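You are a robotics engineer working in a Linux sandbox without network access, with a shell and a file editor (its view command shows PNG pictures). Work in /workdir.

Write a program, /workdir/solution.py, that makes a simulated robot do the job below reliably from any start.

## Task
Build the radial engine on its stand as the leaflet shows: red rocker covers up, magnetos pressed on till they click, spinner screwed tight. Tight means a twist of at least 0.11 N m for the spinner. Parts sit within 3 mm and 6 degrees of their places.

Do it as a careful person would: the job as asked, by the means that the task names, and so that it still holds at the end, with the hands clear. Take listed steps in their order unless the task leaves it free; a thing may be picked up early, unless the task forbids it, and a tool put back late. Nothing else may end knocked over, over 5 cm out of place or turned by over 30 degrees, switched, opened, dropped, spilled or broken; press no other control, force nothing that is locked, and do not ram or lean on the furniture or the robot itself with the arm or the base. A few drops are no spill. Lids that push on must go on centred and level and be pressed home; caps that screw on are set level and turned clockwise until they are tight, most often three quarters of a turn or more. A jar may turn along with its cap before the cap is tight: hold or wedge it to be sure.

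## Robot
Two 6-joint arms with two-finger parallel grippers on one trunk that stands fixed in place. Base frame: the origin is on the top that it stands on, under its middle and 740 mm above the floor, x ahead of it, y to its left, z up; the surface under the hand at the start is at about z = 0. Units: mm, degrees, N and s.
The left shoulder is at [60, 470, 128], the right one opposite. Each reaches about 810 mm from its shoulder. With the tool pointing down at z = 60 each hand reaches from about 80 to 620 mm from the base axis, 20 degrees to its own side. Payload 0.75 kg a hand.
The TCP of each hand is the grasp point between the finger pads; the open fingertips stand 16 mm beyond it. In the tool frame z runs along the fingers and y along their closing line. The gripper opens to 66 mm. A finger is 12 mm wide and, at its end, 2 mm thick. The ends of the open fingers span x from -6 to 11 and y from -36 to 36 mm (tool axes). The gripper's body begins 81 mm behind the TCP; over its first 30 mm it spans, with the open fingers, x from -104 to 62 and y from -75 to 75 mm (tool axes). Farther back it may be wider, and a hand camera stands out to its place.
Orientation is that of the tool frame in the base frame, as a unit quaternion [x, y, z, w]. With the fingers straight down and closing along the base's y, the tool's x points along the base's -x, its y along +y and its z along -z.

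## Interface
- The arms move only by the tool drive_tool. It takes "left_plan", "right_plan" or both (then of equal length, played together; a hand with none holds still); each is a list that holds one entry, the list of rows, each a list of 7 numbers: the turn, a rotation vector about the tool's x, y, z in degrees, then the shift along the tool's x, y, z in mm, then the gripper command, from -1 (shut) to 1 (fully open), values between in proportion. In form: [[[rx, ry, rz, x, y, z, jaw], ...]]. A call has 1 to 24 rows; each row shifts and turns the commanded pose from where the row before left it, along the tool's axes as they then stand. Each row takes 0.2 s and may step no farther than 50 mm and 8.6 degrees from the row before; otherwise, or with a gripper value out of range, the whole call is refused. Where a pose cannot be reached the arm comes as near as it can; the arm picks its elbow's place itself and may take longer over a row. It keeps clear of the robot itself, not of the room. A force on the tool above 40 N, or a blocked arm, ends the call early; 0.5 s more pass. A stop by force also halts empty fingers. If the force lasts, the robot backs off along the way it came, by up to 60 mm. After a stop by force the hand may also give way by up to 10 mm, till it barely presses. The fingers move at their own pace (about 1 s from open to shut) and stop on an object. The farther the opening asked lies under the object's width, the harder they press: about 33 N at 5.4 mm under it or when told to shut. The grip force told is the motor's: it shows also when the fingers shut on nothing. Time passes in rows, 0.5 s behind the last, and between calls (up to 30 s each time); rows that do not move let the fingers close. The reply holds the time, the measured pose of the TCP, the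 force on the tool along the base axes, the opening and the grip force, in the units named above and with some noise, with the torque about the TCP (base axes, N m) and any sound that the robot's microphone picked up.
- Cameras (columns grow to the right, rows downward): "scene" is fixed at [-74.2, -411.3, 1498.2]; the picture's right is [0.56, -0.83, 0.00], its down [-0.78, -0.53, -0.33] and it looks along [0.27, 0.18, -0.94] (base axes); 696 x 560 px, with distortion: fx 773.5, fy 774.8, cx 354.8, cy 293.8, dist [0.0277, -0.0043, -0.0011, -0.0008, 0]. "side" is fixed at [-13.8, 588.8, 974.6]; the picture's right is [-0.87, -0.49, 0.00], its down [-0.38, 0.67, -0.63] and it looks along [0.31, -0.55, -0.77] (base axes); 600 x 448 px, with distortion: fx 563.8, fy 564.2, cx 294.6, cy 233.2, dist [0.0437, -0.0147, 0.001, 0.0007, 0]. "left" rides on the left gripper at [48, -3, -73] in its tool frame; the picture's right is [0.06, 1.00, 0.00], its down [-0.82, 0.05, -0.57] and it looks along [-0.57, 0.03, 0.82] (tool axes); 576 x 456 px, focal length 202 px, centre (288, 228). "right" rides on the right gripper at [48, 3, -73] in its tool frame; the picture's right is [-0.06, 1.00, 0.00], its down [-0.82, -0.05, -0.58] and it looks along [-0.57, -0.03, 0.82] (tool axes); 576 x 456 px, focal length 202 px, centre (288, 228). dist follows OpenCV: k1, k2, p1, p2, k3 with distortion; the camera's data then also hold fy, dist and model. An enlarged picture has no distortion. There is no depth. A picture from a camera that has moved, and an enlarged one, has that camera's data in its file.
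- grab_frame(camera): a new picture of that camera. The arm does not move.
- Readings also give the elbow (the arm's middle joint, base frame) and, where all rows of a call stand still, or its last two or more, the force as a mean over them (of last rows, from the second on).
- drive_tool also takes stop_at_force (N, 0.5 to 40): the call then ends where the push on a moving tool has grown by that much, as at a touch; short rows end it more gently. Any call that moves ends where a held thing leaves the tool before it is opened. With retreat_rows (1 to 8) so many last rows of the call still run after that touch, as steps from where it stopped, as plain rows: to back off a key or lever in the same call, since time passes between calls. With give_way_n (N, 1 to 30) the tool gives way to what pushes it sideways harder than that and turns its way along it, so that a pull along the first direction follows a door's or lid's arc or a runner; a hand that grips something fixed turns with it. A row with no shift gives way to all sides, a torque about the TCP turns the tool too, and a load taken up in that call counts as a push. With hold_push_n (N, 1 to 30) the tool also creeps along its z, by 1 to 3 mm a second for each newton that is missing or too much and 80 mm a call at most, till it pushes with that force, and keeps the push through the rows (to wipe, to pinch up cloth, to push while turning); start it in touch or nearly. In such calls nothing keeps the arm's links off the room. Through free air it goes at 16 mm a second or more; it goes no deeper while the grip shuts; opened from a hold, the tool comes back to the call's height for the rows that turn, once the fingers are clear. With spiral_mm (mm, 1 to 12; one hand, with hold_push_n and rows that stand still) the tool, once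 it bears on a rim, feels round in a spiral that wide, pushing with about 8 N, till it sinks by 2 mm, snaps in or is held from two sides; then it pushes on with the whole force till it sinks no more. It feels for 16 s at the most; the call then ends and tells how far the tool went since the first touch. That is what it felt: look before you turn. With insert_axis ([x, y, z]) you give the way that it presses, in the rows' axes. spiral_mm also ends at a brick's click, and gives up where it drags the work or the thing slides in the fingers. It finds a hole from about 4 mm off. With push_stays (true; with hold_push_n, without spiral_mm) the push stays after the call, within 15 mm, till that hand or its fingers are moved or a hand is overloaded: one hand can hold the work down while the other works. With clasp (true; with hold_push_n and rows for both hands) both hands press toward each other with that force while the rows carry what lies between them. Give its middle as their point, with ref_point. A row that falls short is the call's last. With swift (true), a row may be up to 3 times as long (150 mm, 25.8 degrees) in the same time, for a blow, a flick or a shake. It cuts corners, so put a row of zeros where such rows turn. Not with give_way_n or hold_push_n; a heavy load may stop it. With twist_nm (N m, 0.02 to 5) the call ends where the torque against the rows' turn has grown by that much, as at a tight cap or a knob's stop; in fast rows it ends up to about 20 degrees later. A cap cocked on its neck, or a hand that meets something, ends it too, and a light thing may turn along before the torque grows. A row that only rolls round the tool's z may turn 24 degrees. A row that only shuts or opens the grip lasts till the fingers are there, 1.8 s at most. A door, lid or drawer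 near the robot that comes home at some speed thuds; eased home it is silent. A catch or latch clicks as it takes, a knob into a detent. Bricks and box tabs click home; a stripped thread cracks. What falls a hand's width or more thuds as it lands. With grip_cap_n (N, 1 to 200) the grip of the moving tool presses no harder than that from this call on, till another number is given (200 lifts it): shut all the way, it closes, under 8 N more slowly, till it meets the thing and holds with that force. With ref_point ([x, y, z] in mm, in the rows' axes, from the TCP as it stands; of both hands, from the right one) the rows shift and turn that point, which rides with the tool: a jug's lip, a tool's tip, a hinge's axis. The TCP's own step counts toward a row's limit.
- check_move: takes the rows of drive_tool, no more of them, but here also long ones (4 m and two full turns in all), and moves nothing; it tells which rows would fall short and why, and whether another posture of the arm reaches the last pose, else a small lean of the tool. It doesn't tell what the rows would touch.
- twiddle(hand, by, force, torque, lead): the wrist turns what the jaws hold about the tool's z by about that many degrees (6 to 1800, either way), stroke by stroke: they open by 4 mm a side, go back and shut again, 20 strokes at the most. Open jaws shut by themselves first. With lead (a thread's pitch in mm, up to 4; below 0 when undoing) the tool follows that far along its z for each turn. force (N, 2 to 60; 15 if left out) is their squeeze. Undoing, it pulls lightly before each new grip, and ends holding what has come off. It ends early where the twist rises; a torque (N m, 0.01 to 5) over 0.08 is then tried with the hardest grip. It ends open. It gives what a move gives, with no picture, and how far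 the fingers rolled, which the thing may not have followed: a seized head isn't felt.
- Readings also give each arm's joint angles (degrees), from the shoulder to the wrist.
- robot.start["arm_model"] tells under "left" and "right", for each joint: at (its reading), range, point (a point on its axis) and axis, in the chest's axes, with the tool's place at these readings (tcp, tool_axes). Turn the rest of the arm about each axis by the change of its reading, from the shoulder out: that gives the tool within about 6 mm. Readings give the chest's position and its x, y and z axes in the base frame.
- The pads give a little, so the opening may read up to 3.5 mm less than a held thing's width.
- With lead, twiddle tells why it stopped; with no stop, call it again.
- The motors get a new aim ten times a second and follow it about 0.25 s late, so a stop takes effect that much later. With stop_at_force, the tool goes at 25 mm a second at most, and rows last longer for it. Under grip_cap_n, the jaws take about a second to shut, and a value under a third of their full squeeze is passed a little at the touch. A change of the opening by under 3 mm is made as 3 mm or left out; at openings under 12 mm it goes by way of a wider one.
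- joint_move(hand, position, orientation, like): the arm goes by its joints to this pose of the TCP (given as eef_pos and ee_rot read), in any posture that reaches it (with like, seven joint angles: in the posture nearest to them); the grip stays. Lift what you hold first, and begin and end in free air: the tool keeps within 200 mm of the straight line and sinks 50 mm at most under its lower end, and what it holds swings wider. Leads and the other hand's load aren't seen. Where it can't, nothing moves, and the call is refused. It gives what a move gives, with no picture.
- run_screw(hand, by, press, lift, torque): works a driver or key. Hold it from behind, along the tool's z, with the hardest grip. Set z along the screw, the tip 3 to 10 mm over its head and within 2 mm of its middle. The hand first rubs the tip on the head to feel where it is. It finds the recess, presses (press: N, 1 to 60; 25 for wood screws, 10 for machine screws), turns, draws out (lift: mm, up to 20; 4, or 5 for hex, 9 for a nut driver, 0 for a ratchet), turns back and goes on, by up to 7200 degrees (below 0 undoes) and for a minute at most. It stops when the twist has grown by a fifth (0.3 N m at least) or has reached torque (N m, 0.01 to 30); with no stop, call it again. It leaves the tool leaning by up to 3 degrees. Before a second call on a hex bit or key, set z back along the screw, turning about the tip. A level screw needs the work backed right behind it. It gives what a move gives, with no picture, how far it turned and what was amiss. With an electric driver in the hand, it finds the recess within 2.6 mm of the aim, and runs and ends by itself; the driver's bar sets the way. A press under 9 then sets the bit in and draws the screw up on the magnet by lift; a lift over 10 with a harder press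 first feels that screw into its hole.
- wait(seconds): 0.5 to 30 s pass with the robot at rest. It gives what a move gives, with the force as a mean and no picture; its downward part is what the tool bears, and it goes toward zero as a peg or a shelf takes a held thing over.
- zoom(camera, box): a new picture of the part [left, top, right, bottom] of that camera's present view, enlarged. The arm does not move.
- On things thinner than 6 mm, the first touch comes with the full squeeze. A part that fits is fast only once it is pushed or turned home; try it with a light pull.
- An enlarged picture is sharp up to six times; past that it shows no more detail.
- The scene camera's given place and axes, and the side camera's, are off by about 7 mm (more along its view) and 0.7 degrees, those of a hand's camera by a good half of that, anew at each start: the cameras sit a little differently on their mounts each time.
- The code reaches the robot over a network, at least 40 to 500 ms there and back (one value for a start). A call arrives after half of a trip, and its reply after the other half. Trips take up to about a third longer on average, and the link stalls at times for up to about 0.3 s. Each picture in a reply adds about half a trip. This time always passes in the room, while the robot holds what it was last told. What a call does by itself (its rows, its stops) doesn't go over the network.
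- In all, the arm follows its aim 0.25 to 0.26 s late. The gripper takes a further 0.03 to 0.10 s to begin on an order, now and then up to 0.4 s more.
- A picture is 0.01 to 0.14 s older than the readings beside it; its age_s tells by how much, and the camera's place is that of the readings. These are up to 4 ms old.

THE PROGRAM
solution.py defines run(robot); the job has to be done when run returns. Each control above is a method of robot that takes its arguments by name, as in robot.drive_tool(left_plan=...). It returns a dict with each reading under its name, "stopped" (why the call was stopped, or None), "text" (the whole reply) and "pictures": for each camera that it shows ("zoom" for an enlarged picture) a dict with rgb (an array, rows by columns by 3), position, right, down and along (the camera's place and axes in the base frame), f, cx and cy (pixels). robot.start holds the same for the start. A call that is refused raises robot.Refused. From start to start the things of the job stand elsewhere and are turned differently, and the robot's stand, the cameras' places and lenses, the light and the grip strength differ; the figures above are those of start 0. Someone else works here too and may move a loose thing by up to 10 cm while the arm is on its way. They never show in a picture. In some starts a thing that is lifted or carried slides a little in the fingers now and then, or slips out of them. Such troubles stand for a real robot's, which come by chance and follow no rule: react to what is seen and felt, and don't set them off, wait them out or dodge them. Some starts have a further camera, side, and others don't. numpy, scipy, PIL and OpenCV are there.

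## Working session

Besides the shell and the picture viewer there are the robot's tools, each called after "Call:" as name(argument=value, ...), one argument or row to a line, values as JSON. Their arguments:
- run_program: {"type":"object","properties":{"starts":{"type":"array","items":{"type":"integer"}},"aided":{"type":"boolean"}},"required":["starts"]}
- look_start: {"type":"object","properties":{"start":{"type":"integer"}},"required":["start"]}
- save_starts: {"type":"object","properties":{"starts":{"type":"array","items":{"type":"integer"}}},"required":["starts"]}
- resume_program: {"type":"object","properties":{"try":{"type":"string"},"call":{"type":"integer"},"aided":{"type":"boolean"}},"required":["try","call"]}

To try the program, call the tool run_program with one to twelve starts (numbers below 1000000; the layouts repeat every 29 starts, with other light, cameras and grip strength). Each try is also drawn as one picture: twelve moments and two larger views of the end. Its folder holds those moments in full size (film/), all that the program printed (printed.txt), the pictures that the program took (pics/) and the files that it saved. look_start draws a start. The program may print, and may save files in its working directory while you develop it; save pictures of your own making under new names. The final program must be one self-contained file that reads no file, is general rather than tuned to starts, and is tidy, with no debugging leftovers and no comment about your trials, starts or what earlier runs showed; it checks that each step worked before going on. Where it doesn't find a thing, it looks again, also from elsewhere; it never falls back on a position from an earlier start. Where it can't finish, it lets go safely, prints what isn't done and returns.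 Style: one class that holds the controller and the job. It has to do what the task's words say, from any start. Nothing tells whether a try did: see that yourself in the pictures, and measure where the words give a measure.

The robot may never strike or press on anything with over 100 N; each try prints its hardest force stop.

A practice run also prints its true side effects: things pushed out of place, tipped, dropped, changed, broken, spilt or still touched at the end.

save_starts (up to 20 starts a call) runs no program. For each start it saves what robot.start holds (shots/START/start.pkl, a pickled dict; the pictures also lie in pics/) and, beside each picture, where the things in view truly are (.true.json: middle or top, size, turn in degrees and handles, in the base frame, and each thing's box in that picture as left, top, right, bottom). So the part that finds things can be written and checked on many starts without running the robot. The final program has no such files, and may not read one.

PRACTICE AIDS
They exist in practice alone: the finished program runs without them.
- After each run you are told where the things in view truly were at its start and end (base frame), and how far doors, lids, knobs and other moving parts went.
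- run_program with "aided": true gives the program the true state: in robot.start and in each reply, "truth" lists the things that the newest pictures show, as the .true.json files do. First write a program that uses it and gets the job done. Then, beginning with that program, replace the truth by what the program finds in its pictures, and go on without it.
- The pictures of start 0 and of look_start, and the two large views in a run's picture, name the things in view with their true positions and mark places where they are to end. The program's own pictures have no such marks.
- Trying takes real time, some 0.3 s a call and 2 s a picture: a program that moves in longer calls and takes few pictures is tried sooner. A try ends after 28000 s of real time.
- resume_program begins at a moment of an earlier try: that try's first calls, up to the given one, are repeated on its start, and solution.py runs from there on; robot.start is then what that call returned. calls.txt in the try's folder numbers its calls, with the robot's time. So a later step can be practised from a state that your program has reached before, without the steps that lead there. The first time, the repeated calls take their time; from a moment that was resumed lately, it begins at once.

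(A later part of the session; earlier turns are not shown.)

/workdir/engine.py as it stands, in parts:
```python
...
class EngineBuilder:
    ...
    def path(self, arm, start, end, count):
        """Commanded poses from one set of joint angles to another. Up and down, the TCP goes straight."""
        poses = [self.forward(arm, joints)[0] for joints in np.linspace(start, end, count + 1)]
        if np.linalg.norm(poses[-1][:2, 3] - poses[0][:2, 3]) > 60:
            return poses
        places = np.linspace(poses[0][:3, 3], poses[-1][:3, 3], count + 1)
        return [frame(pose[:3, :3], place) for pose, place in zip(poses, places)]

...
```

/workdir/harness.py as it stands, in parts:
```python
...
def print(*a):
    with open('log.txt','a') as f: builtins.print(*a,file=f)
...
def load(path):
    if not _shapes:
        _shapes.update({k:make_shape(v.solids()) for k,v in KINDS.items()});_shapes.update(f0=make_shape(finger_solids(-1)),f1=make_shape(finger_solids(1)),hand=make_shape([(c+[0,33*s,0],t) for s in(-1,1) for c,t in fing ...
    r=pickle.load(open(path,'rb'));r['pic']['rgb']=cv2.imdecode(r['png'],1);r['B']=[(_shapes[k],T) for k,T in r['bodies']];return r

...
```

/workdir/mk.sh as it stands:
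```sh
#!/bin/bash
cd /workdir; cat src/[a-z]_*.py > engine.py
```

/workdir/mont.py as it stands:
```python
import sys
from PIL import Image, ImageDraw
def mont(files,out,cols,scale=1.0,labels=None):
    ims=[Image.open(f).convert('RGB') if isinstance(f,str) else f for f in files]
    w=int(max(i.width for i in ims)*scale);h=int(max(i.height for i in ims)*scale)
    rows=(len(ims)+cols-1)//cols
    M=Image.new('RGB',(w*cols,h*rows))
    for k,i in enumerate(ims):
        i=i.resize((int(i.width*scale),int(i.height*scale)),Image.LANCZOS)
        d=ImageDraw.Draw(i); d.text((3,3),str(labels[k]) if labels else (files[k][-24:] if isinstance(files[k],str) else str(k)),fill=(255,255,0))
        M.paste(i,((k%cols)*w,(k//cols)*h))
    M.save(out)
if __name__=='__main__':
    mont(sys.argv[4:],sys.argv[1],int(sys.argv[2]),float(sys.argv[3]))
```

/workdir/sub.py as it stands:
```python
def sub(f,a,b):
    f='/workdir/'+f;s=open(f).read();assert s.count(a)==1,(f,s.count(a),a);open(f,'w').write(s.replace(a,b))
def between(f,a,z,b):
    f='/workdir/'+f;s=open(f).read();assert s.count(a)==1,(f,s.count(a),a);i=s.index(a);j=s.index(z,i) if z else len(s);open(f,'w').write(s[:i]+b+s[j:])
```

View /workdir/v/a.png

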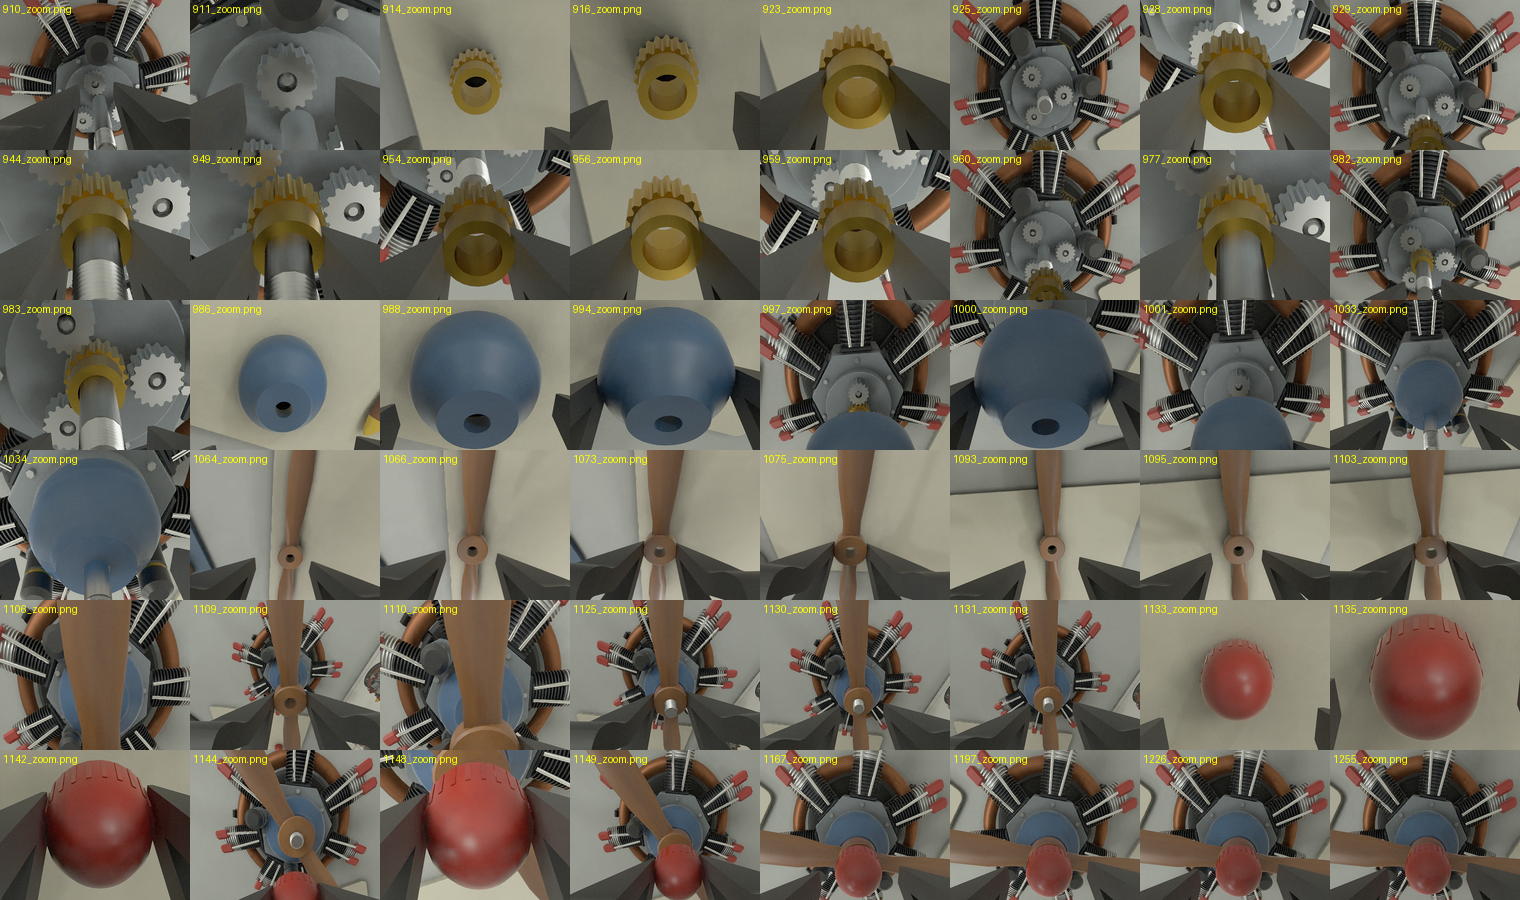

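```bash
cd /workdir; ls runs/044_start70/pics | grep -v zoom; cat runs/044_start70/pics/000_scene.json; cat > t32.py <<'E'
import glob,os,json,sys,cv2
from mont import mont
from PIL import Image
import numpy as np
truth={70:(403,-199,-111),71:(345,-176,-103),72:(405,-249,-52),73:(349,-253,-88),74:(378,-186,-71),75:(336,-248,-83),76:(349,-180,-64),77:(336,-158,-95),78:(378,-170,-96),79:(376,-221,-97)}
ims=[];lab=[];last=[]
for s,(x,y,a) in truth.items():
    run=glob.glob(f'runs/044_start{s}')[0]
    c=json.load(open(run+'/pics/000_scene.json'))
    R=np.array([c['right'],c['down'],c['along']]);K=np.array([[c['f'],0,c['cx']],[0,c.get('fy',c['f']),c['cy']],[0,0,1]])
    def px(P): return cv2.projectPoints((np.array(P,float)-c['position'])@R.T,np.zeros(3),np.zeros(3),K,np.array(c.get('dist',[0]*5),float))[0][:,0]
    im=np.array(Image.open(sorted(glob.glob(run+'/film/*.png'))[-1]).convert('RGB'))
    m=px([[x,y,150]])[0];i0=np.round(m-75).astype(int);crop=im[i0[1]:i0[1]+150,i0[0]:i0[0]+150]
    big=cv2.resize((255*(crop/255.)**(1/1.5)).astype(np.uint8),None,fx=3,fy=3,interpolation=cv2.INTER_CUBIC)
    f=big.astype(float);red=cv2.GaussianBlur(((f[...,0]>1.6*f[...,1])&(f[...,0]>1.6*f[...,2])).astype(np.float32),(0,0),12);red[:165]=red[285:]=0;red[:,:165]=red[:,285:]=0
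    cy,cx=np.unravel_index(red.argmax(),red.shape)
    for d,col in((0,(0,255,0)),(6,(255,0,255)),(-6,(255,0,255))):
        u=np.array([np.cos(np.radians(a+d)),np.sin(np.radians(a+d)),0])
        for p in px([[x,y,128]+u*r for r in(-118,-112,112,118)]):
            q=(p-m)*3+[cx,cy];cv2.circle(big,tuple(int(v) for v in q),2,col,-1)
    ims.append(Image.fromarray(big));lab.append(str(s))
    z=sorted(glob.glob(run+'/pics/*_zoom.png'),key=lambda f:int(os.path.basename(f).split('_')[0]))[-1]
    last.append(Image.fromarray((255*(np.array(Image.open(z).convert('RGB'))/255.)**(1/1.5)).astype(np.uint8)))
mont(ims,'v/a.png',4,0.9,lab);mont(last,'v/b.png',4,0.7,lab)
E
python t32.py
```

```text
000_left.json
000_left.png
000_right.json
000_right.png
000_scene.json
000_scene.png
000_side.json
000_side.png
{"position": [-53.5, 132.2, 1152.1], "right": [-0.4435, -0.8963, 0.0], "down": [-0.8473, 0.4193, -0.3259], "along": [0.2921, -0.1445, -0.9454], "f": 548.0, "cx": 354.8, "cy": 293.8, "fy": 548.9, "dist": [0.0277, -0.0043, -0.0011, -0.0008, 0], "model": "radial", "age_s": 0.108}
```

View /workdir/v/a.png

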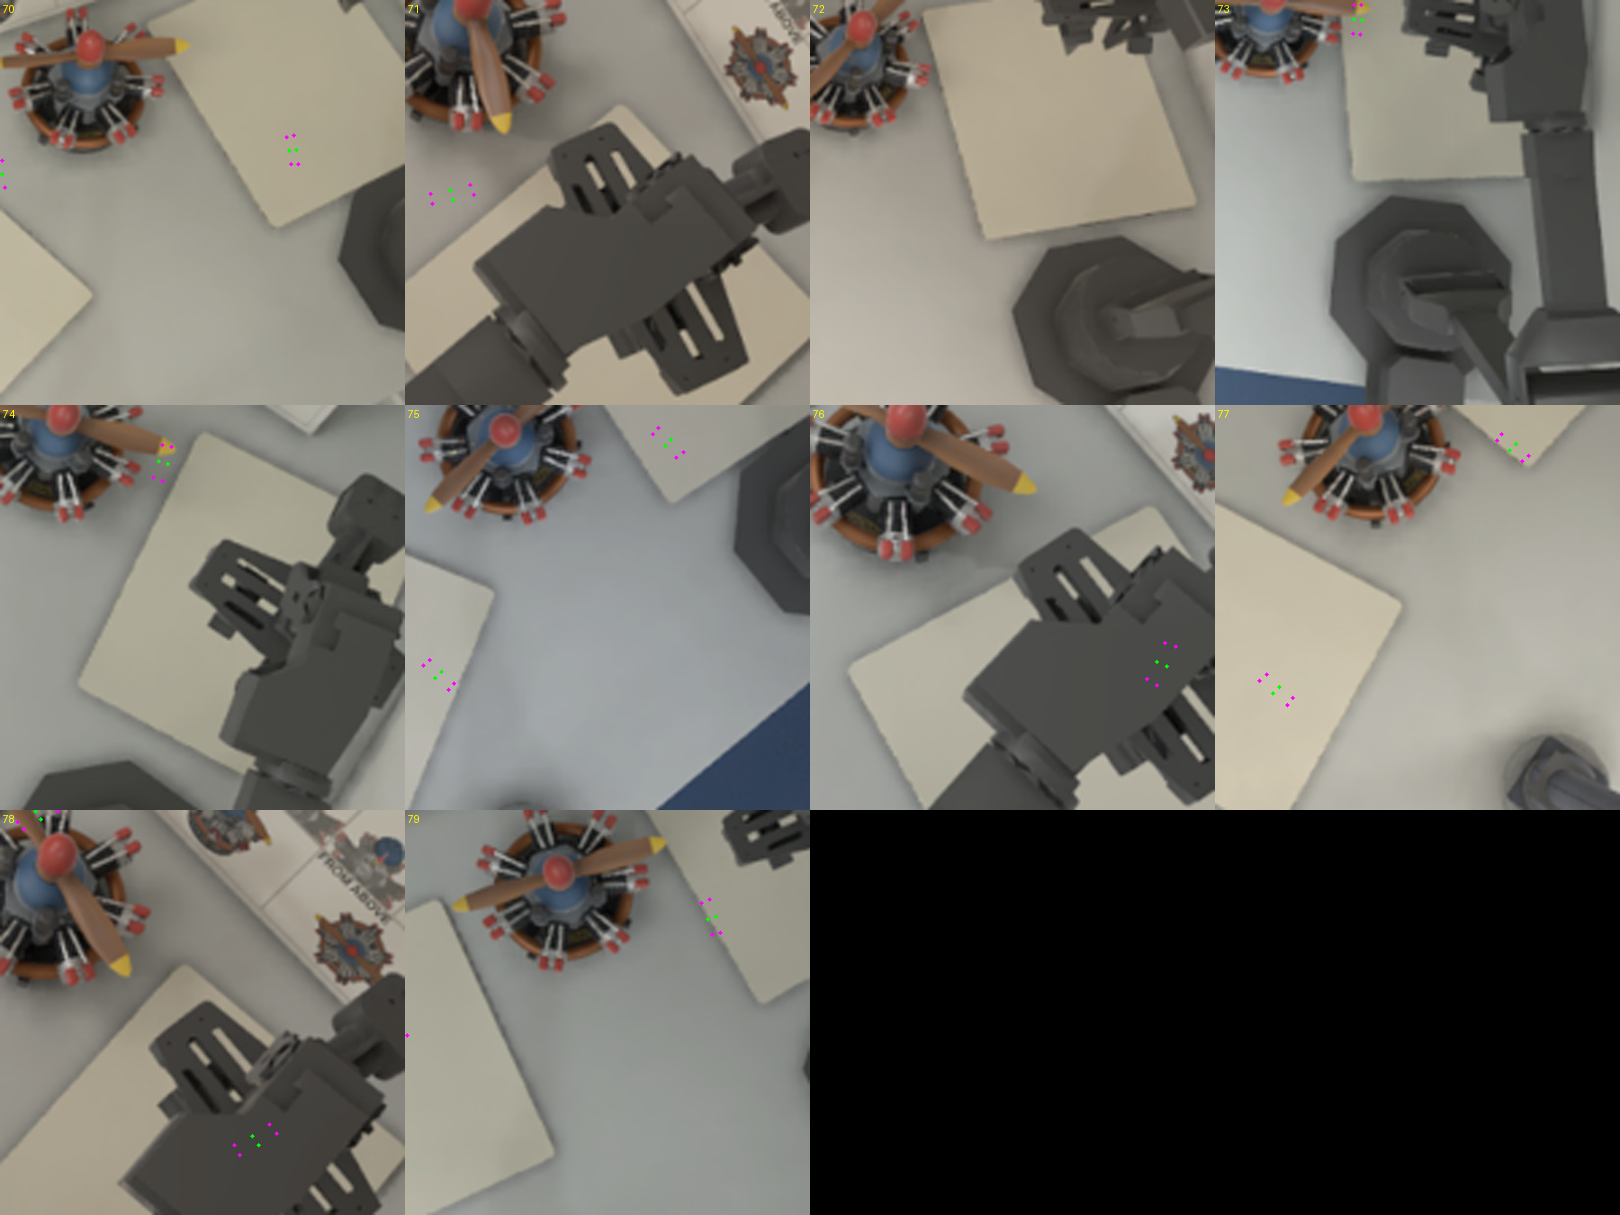

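View /workdir/v/b.png

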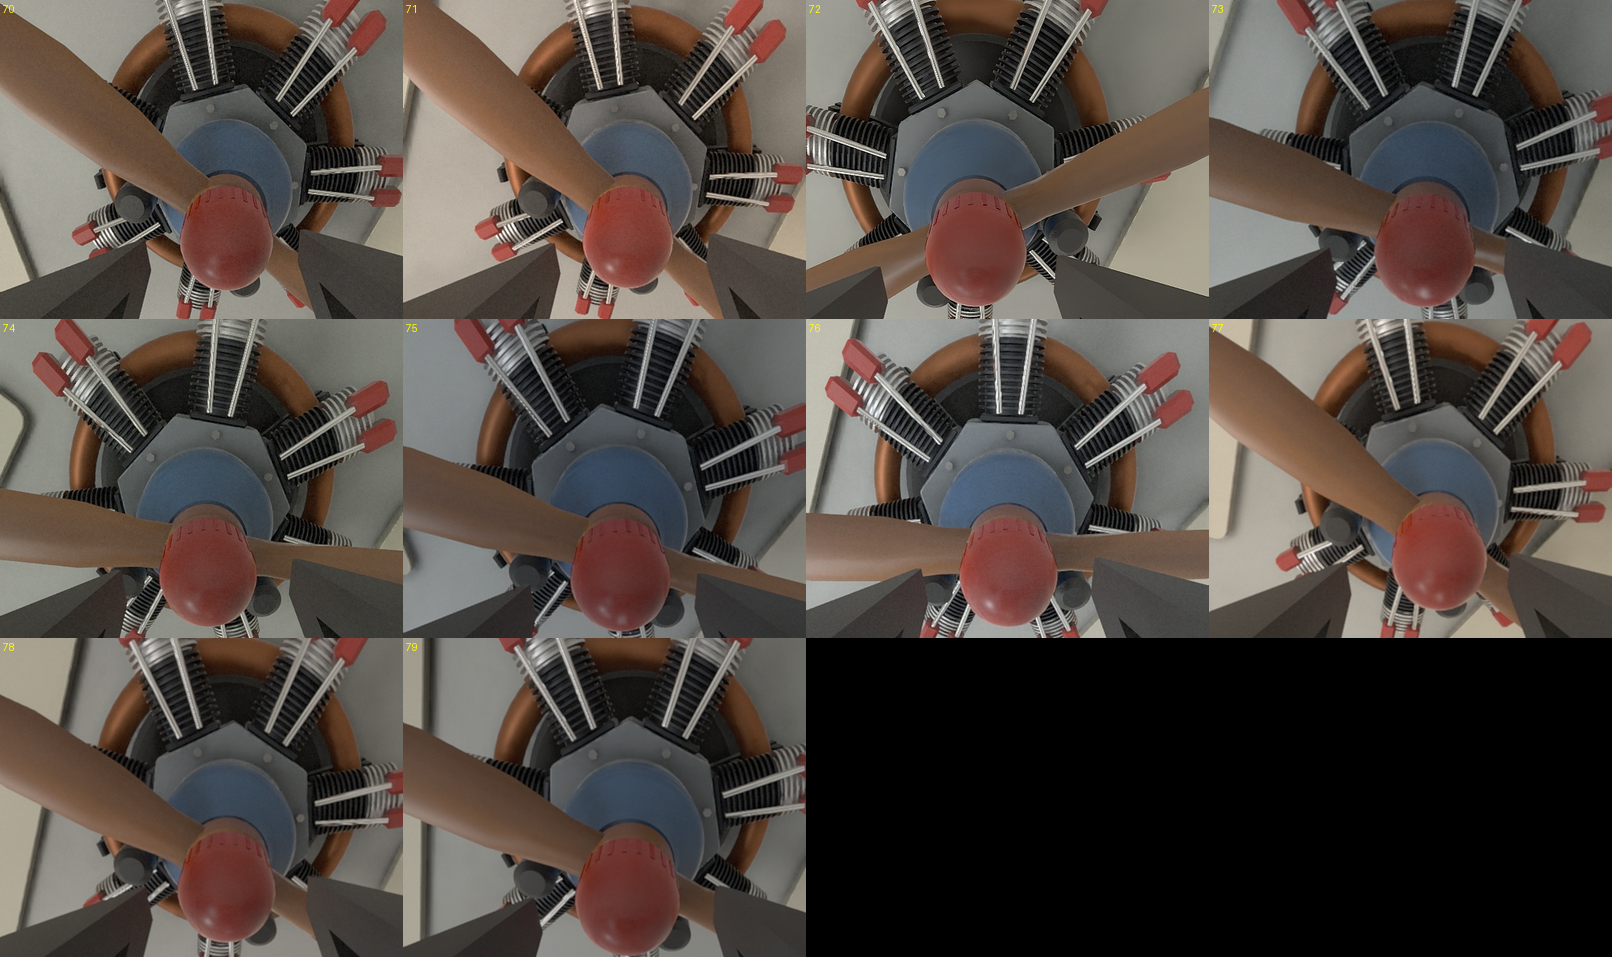

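```bash
cd /workdir; python - <<'E'
from PIL import Image
print(Image.open('runs/044_start74/film/11_1874s.png').size,Image.open('runs/044_start74/pics/000_scene.png').size)
from sub import sub
sub('t32.py',"[-1]).convert('RGB'))\n    m=","[-1]).convert('RGB').resize((696,560),Image.LANCZOS))\n    m=")
sub('t32.py',"m-75","m-90");sub('t32.py',"i0[1]+150,i0[0]:i0[0]+150","i0[1]+180,i0[0]:i0[0]+180")
sub('t32.py',"red[:165]=red[285:]=0;red[:,:165]=red[:,285:]=0","red[:220]=red[320:]=0;red[:,:220]=red[:,320:]=0")
sub('t32.py',"    cy,cx=np.unravel_index(red.argmax(),red.shape)\n","""    yel=((f[...,0]>1.45*f[...,2])&(f[...,1]>1.35*f[...,2])&(f[...,1]>0.78*f[...,0])).astype(np.uint8)
    tips=[]
    for sg in(-1,1):
        u=np.array([np.cos(np.radians(a)),np.sin(np.radians(a)),0]);q=(px([[x,y,128]+sg*104*u])[0]-i0)*3
        Y,X=np.nonzero(yel);k=np.hypot(X-q[0],Y-q[1])<50;tips.append(np.array([X[k].mean(),Y[k].mean()]))
    def back(q):
        p=(q+0.5)/3-0.5+i0;r=np.r_[cv2.undistortPoints(p[None,None],K,np.array(c.get('dist',[0]*5),float))[0,0],1]@R
        return c['position']+r*(128-c['position'][2])/r[2]
    d=back(tips[1])-back(tips[0]);print(s,'propeller off by %.1f deg, tips %.0f mm apart'%((np.degrees(np.arctan2(d[1],d[0]))-a+90)%180-90,np.linalg.norm(d)))
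    cx,cy=np.mean(tips,0);m=px([[x,y,128]])[0]
""")
sub('t32.py',"4,0.9,lab","4,0.75,lab")
E
python t32.py
```

```text
(640, 400) (696, 560)
70 propeller off by nan deg, tips nan mm apart/workdir/t32.py:20: RuntimeWarning: Mean of empty slice.
  Y,X=np.nonzero(yel);k=np.hypot(X-q[0],Y-q[1])<50;tips.append(np.array([X[k].mean(),Y[k].mean()]))
numpy/_core/_methods.py:144: RuntimeWarning: invalid value encountered in scalar divide
  ret = ret.dtype.type(ret / rcount)
Traceback (most recent call last):
  File "/workdir/t32.py", line 29, in <module>
    q=(p-m)*3+[cx,cy];cv2.circle(big,tuple(int(v) for v in q),2,col,-1)
                                     ~~~~~^^^^^^^^^^^^^^^^^^^
  File "/workdir/t32.py", line 29, in <genexpr>
    q=(p-m)*3+[cx,cy];cv2.circle(big,tuple(int(v) for v in q),2,col,-1)
                                           ~~~^^^
ValueError: cannot convert float NaN to integer
```

View /workdir/v/a.png

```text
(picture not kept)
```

```bash
cd /workdir; python - <<'E'
from sub import sub
sub('t32.py',".resize((696,560),Image.LANCZOS)",".resize((696,560),Image.LANCZOS,box=(71,0,568,400))")
E
python t32.py
```

```text
70 propeller off by 0.7 deg, tips 202 mm apart
71 propeller off by -0.9 deg, tips 207 mm apart
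72 propeller off by 0.9 deg, tips 202 mm apart
73 propeller off by 0.2 deg, tips 197 mm apart
74 propeller off by 1.0 deg, tips 198 mm apart
75 propeller off by -0.5 deg, tips 204 mm apart
76 propeller off by -0.5 deg, tips 201 mm apart
77 propeller off by 0.4 deg, tips 202 mm apart
78 propeller off by -0.8 deg, tips 198 mm apart
79 propeller off by -0.8 deg, tips 199 mm apart
```

View /workdir/v/a.png

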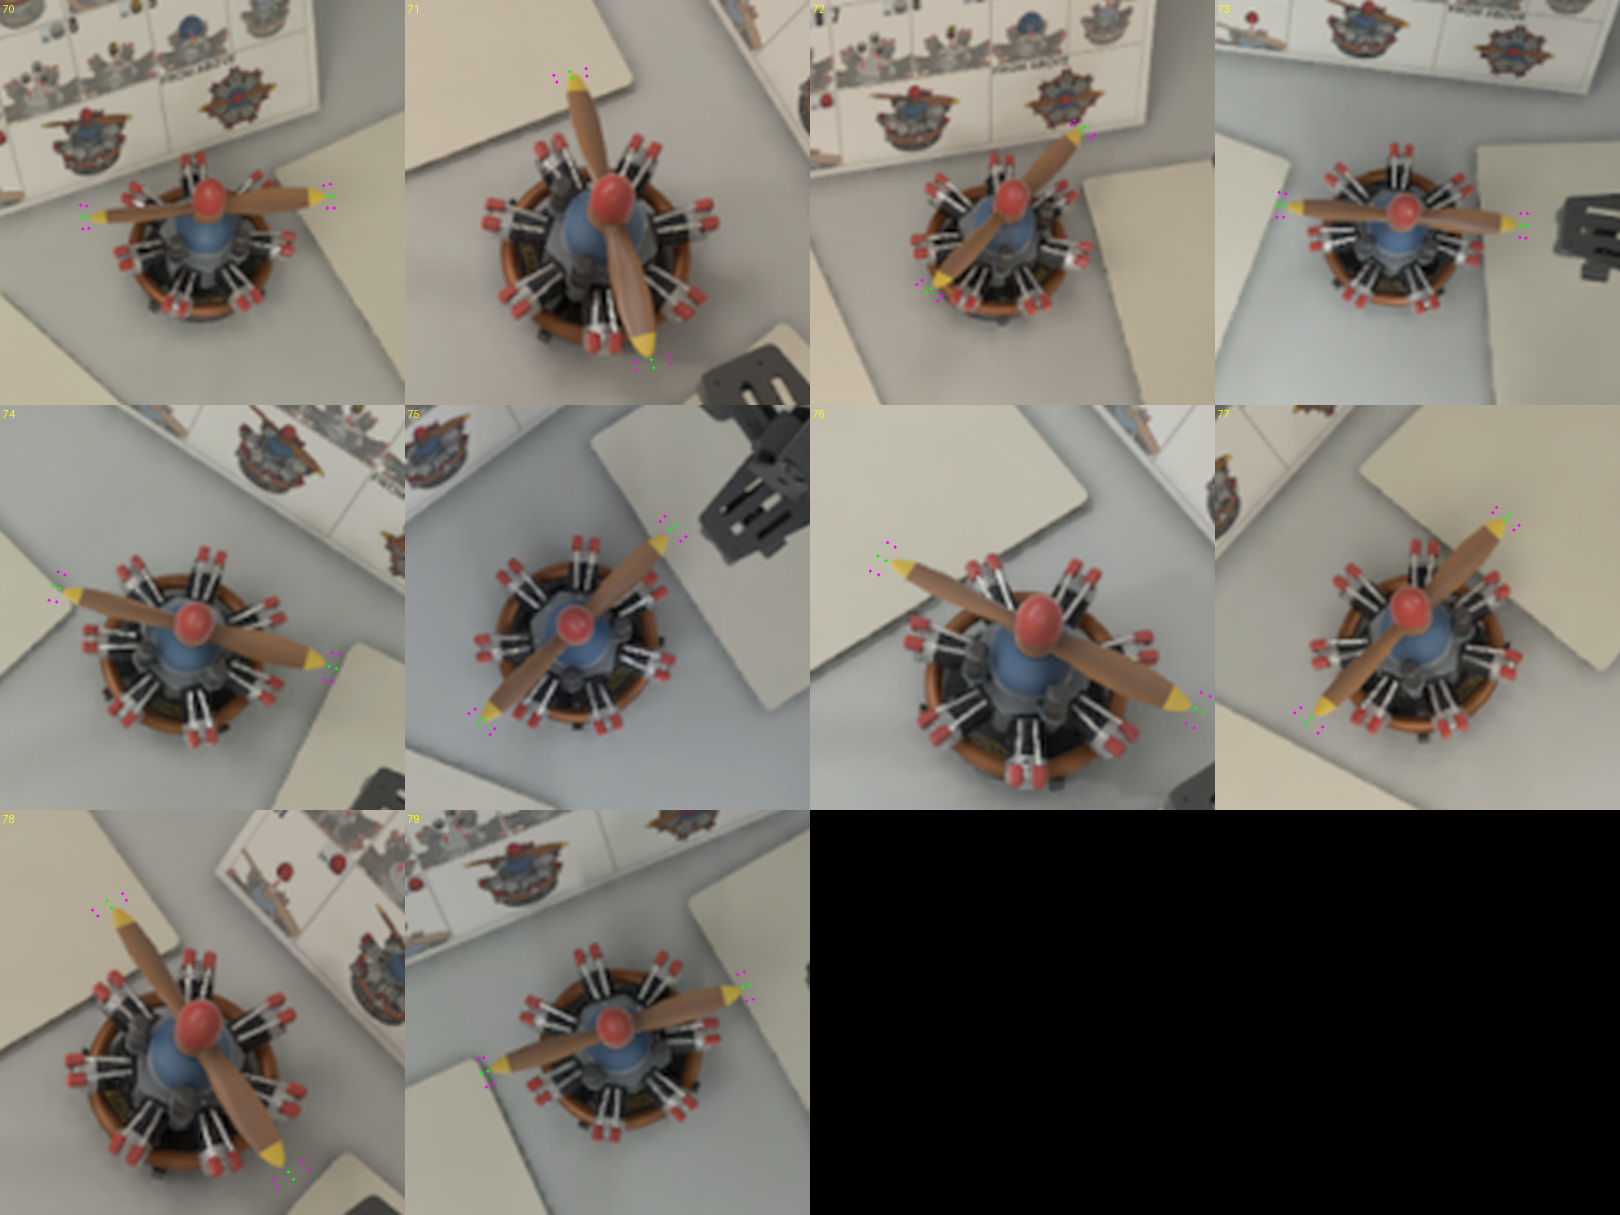

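```bash
cd /workdir; for s in 70 73 79; do echo $s; tail -9 runs/044_start$s/calls.txt; done; cp solution.py final_v1.py; cat > solution.py <<'E'
import numpy as np
def run(robot):
    r=robot.start
    print('grip',r['right_grip_width'],r['right_finger_force'],'torque',r['right_wrist_torque'])
    T=[];J=[]
    for k in range(34):
        r=robot.drive_tool(right_plan=[[[0,0,-1.5,0,0,0,-1]]]);T.append(r['right_wrist_torque'][2]);J.append(r['right_joint angles'][6])
    print('undoing twist',T);print('wrist',J);print('peak over free run: %.2f'%(np.median(T[-8:])-min(T)))
E
```

```text
70
1211 1521.6 s drive_tool
1212 1522.5 s drive_tool
1213 1523.5 s drive_tool
1214 1524.5 s drive_tool
1215 1525.5 s drive_tool
1216 1526.6 s drive_tool
1217 1528.3 s drive_tool
1218 1529.2 s joint_move
1219 1534.0 s drive_tool
73
1256 1755.3 s drive_tool
1257 1756.3 s drive_tool
1258 1757.3 s drive_tool
1259 1758.3 s drive_tool
1260 1759.3 s drive_tool
1261 1760.6 s drive_tool
1262 1762.2 s drive_tool
1263 1763.3 s joint_move
1264 1768.2 s drive_tool
79
1227 1405.8 s drive_tool
1228 1407.3 s drive_tool
1229 1408.2 s drive_tool
1230 1409.0 s drive_tool
1231 1409.8 s drive_tool
1232 1411.2 s drive_tool
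1233 1412.7 s drive_tool
1234 1413.5 s joint_move
1235 1417.6 s drive_tool
```

Call:
resume_program(
  try="044_start79",
  call=1231,
)

```text
start 79: the program ran to its end; ended at 1438 s after 34 calls; force stops 0; side effects: radial spinner is still touched; picture: runs/045_start79/film.png
truly, at the start (base frame, mm): engine stand middle [378.0, -223.0, 75.0], turned -99.0 degrees; exhaust ring middle [270.0, -436.0, 15.0], turned -86.0 degrees; cam drum middle [270.0, -436.0, 20.0], turned -86.0 degrees; engine cylinder middle [167.0, -44.0, 24.0], turned -91.0 degrees; engine cylinder middle [168.0, 50.0, 24.0], turned -91.0 degrees; engine cylinder middle [233.0, -45.0, 24.0], turned -91.0 degrees; engine cylinder middle [234.0, 49.0, 24.0], turned -91.0 degrees; engine cylinder middle [299.0, -46.0, 24.0], turned -91.0 degrees; engine cylinder middle [300.0, 48.0, 24.0], turned -91.0 degrees; engine cylinder middle [365.0, -47.0, 24.0], turned -91.0 degrees; front crankcase middle [418.0, -403.0, 23.0], turned -86.0 degrees; planet gear middle [325.0, -560.0, 14.0], turned -86.0 degrees; planet gear middle [373.0, -557.0, 14.0], turned -86.0 degrees; planet gear middle [421.0, -553.0, 14.0], turned -86.0 degrees; sun gear middle [469.0, -549.0, 19.0], turned -86.0 degrees; nose case middle [378.0, 49.0, 24.0], turned -91.0 degrees
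truly, at the end (base frame, mm): engine stand middle [376.0, -221.0, 75.0], turned -97.0 degrees; exhaust ring middle [376.0, -221.0, 41.0], turned -62.0 degrees; cam drum middle [376.0, -221.0, 58.0], turned -179.0 degrees; engine cylinder middle [418.0, -179.0, 64.0], turned 44.0 degrees; engine cylinder middle [408.0, -271.0, 64.0], turned -58.0 degrees; engine cylinder middle [369.0, -162.0, 64.0], turned 96.0 degrees; engine cylinder middle [326.0, -189.0, 64.0], turned 147.0 degrees; engine cylinder middle [435.0, -227.0, 64.0], turned -6.0 degrees; engine cylinder middle [356.0, -277.0, 64.0], turned -109.0 degrees; engine cylinder middle [320.0, -240.0, 64.0], turned -161.0 degrees; front crankcase middle [374.0, -220.0, 85.0], turned -97.0 degrees; planet gear middle [369.0, -204.0, 94.0], turned 136.0 degrees; planet gear middle [394.0, -223.0, 94.0], turned -180.0 degrees; planet gear middle [365.0, -235.0, 94.0], turned -119.0 degrees; sun gear middle [376.0, -221.0, 99.0], turned -166.0 degrees; nose case middle [376.0, -221.0, 104.0], turned 68.0 degrees
grip 27.8 22.7 torque [0.0, -0.23, -0.03]
undoing twist [-0.2, -0.21, -0.19, -0.18, -0.21, -0.23, -0.24, -0.32, -0.28, -0.24, -0.18, -0.23, -0.2, -0.22, -0.18, -0.11, -0.1, -0.13, -0.08, -0.07, -0.03, -0.02, -0.05, -0.05, -0.03, -0.06, -0.05, -0.1, -0.03, -0.02, -0.02, -0.04, -0.03, -0.03]
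wrist [-71.1, -72.5, -74.2, -75.7, -77.2, -78.3, -79.8, -81.6, -82.9, -84.8, -86.3, -87.5, -89.4, -90.8, -92.7, -94.3, -95.2, -97.3, -98.9, -100.7, -101.9, -103.7, -105.0, -106.6, -108.2, -109.8, -111.3, -112.3, -114.3, -115.6, -117.0, -118.4, -120.2, -121.6]
peak over free run: 0.29
```

Call:
resume_program(
  try="044_start70",
  call=1215,
)

```text
start 70: the program ran to its end; ended at 1559 s after 34 calls; force stops 0; side effects: radial spinner is still touched; picture: runs/046_start70/film.png
truly, at the start (base frame, mm): engine stand middle [403.0, -199.0, 75.0], turned -111.0 degrees; exhaust ring middle [247.0, -406.0, 15.0], turned -90.0 degrees; cam drum middle [247.0, -406.0, 20.0], turned -90.0 degrees; engine cylinder middle [201.0, -42.0, 24.0], turned -70.0 degrees; engine cylinder middle [169.0, 46.0, 24.0], turned -70.0 degrees; engine cylinder middle [263.0, -20.0, 24.0], turned -70.0 degrees; engine cylinder middle [231.0, 68.0, 24.0], turned -70.0 degrees; engine cylinder middle [325.0, 2.0, 24.0], turned -70.0 degrees; engine cylinder middle [294.0, 91.0, 24.0], turned -70.0 degrees; engine cylinder middle [387.0, 24.0, 24.0], turned -70.0 degrees; front crankcase middle [397.0, -382.0, 23.0], turned -90.0 degrees; planet gear middle [294.0, -533.0, 14.0], turned -90.0 degrees; planet gear middle [342.0, -533.0, 14.0], turned -90.0 degrees; planet gear middle [390.0, -533.0, 14.0], turned -90.0 degrees; sun gear middle [438.0, -532.0, 19.0], turned -90.0 degrees; nose case middle [367.0, 118.0, 24.0], turned -70.0 degrees
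truly, at the end (base frame, mm): engine stand middle [403.0, -199.0, 75.0], turned -111.0 degrees; exhaust ring middle [403.0, -199.0, 41.0], turned 130.0 degrees; cam drum middle [403.0, -199.0, 58.0], turned -123.0 degrees; engine cylinder middle [412.0, -140.0, 64.0], turned 82.0 degrees; engine cylinder middle [459.0, -220.0, 64.0], turned -21.0 degrees; engine cylinder middle [454.0, -168.0, 64.0], turned 31.0 degrees; engine cylinder middle [363.0, -155.0, 64.0], turned 133.0 degrees; engine cylinder middle [421.0, -255.0, 64.0], turned -72.0 degrees; engine cylinder middle [344.0, -204.0, 64.0], turned -175.0 degrees; engine cylinder middle [370.0, -248.0, 64.0], turned -124.0 degrees; front crankcase middle [401.0, -198.0, 85.0], turned -111.0 degrees; planet gear middle [419.0, -206.0, 94.0], turned -14.0 degrees; planet gear middle [400.0, -181.0, 94.0], turned 106.0 degrees; planet gear middle [389.0, -210.0, 94.0], turned -131.0 degrees; sun gear middle [403.0, -199.0, 99.0], turned 179.0 degrees; nose case middle [404.0, -199.0, 104.0], turned 152.0 degrees
grip 28.6 32.8 torque [-0.28, 0.12, -0.21]
undoing twist [-0.23, -0.24, -0.26, -0.22, -0.21, -0.22, -0.23, -0.22, -0.21, -0.16, -0.1, -0.13, -0.14, -0.13, -0.04, -0.08, -0.09, -0.01, -0.05, -0.02, -0.03, -0.04, -0.07, -0.06, -0.04, -0.09, -0.06, -0.06, -0.04, -0.08, -0.07, -0.02, -0.05, -0.04]
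wrist [-91.3, -93.1, -94.2, -95.8, -97.5, -99.3, -100.5, -102.0, -104.0, -105.3, -106.9, -108.4, -110.3, -111.4, -113.3, -114.7, -116.3, -118.1, -119.6, -120.8, -122.2, -123.9, -125.6, -126.8, -128.7, -129.7, -131.4, -132.9, -134.8, -136.0, -137.4, -138.7, -140.3, -141.9]
peak over free run: 0.21
```

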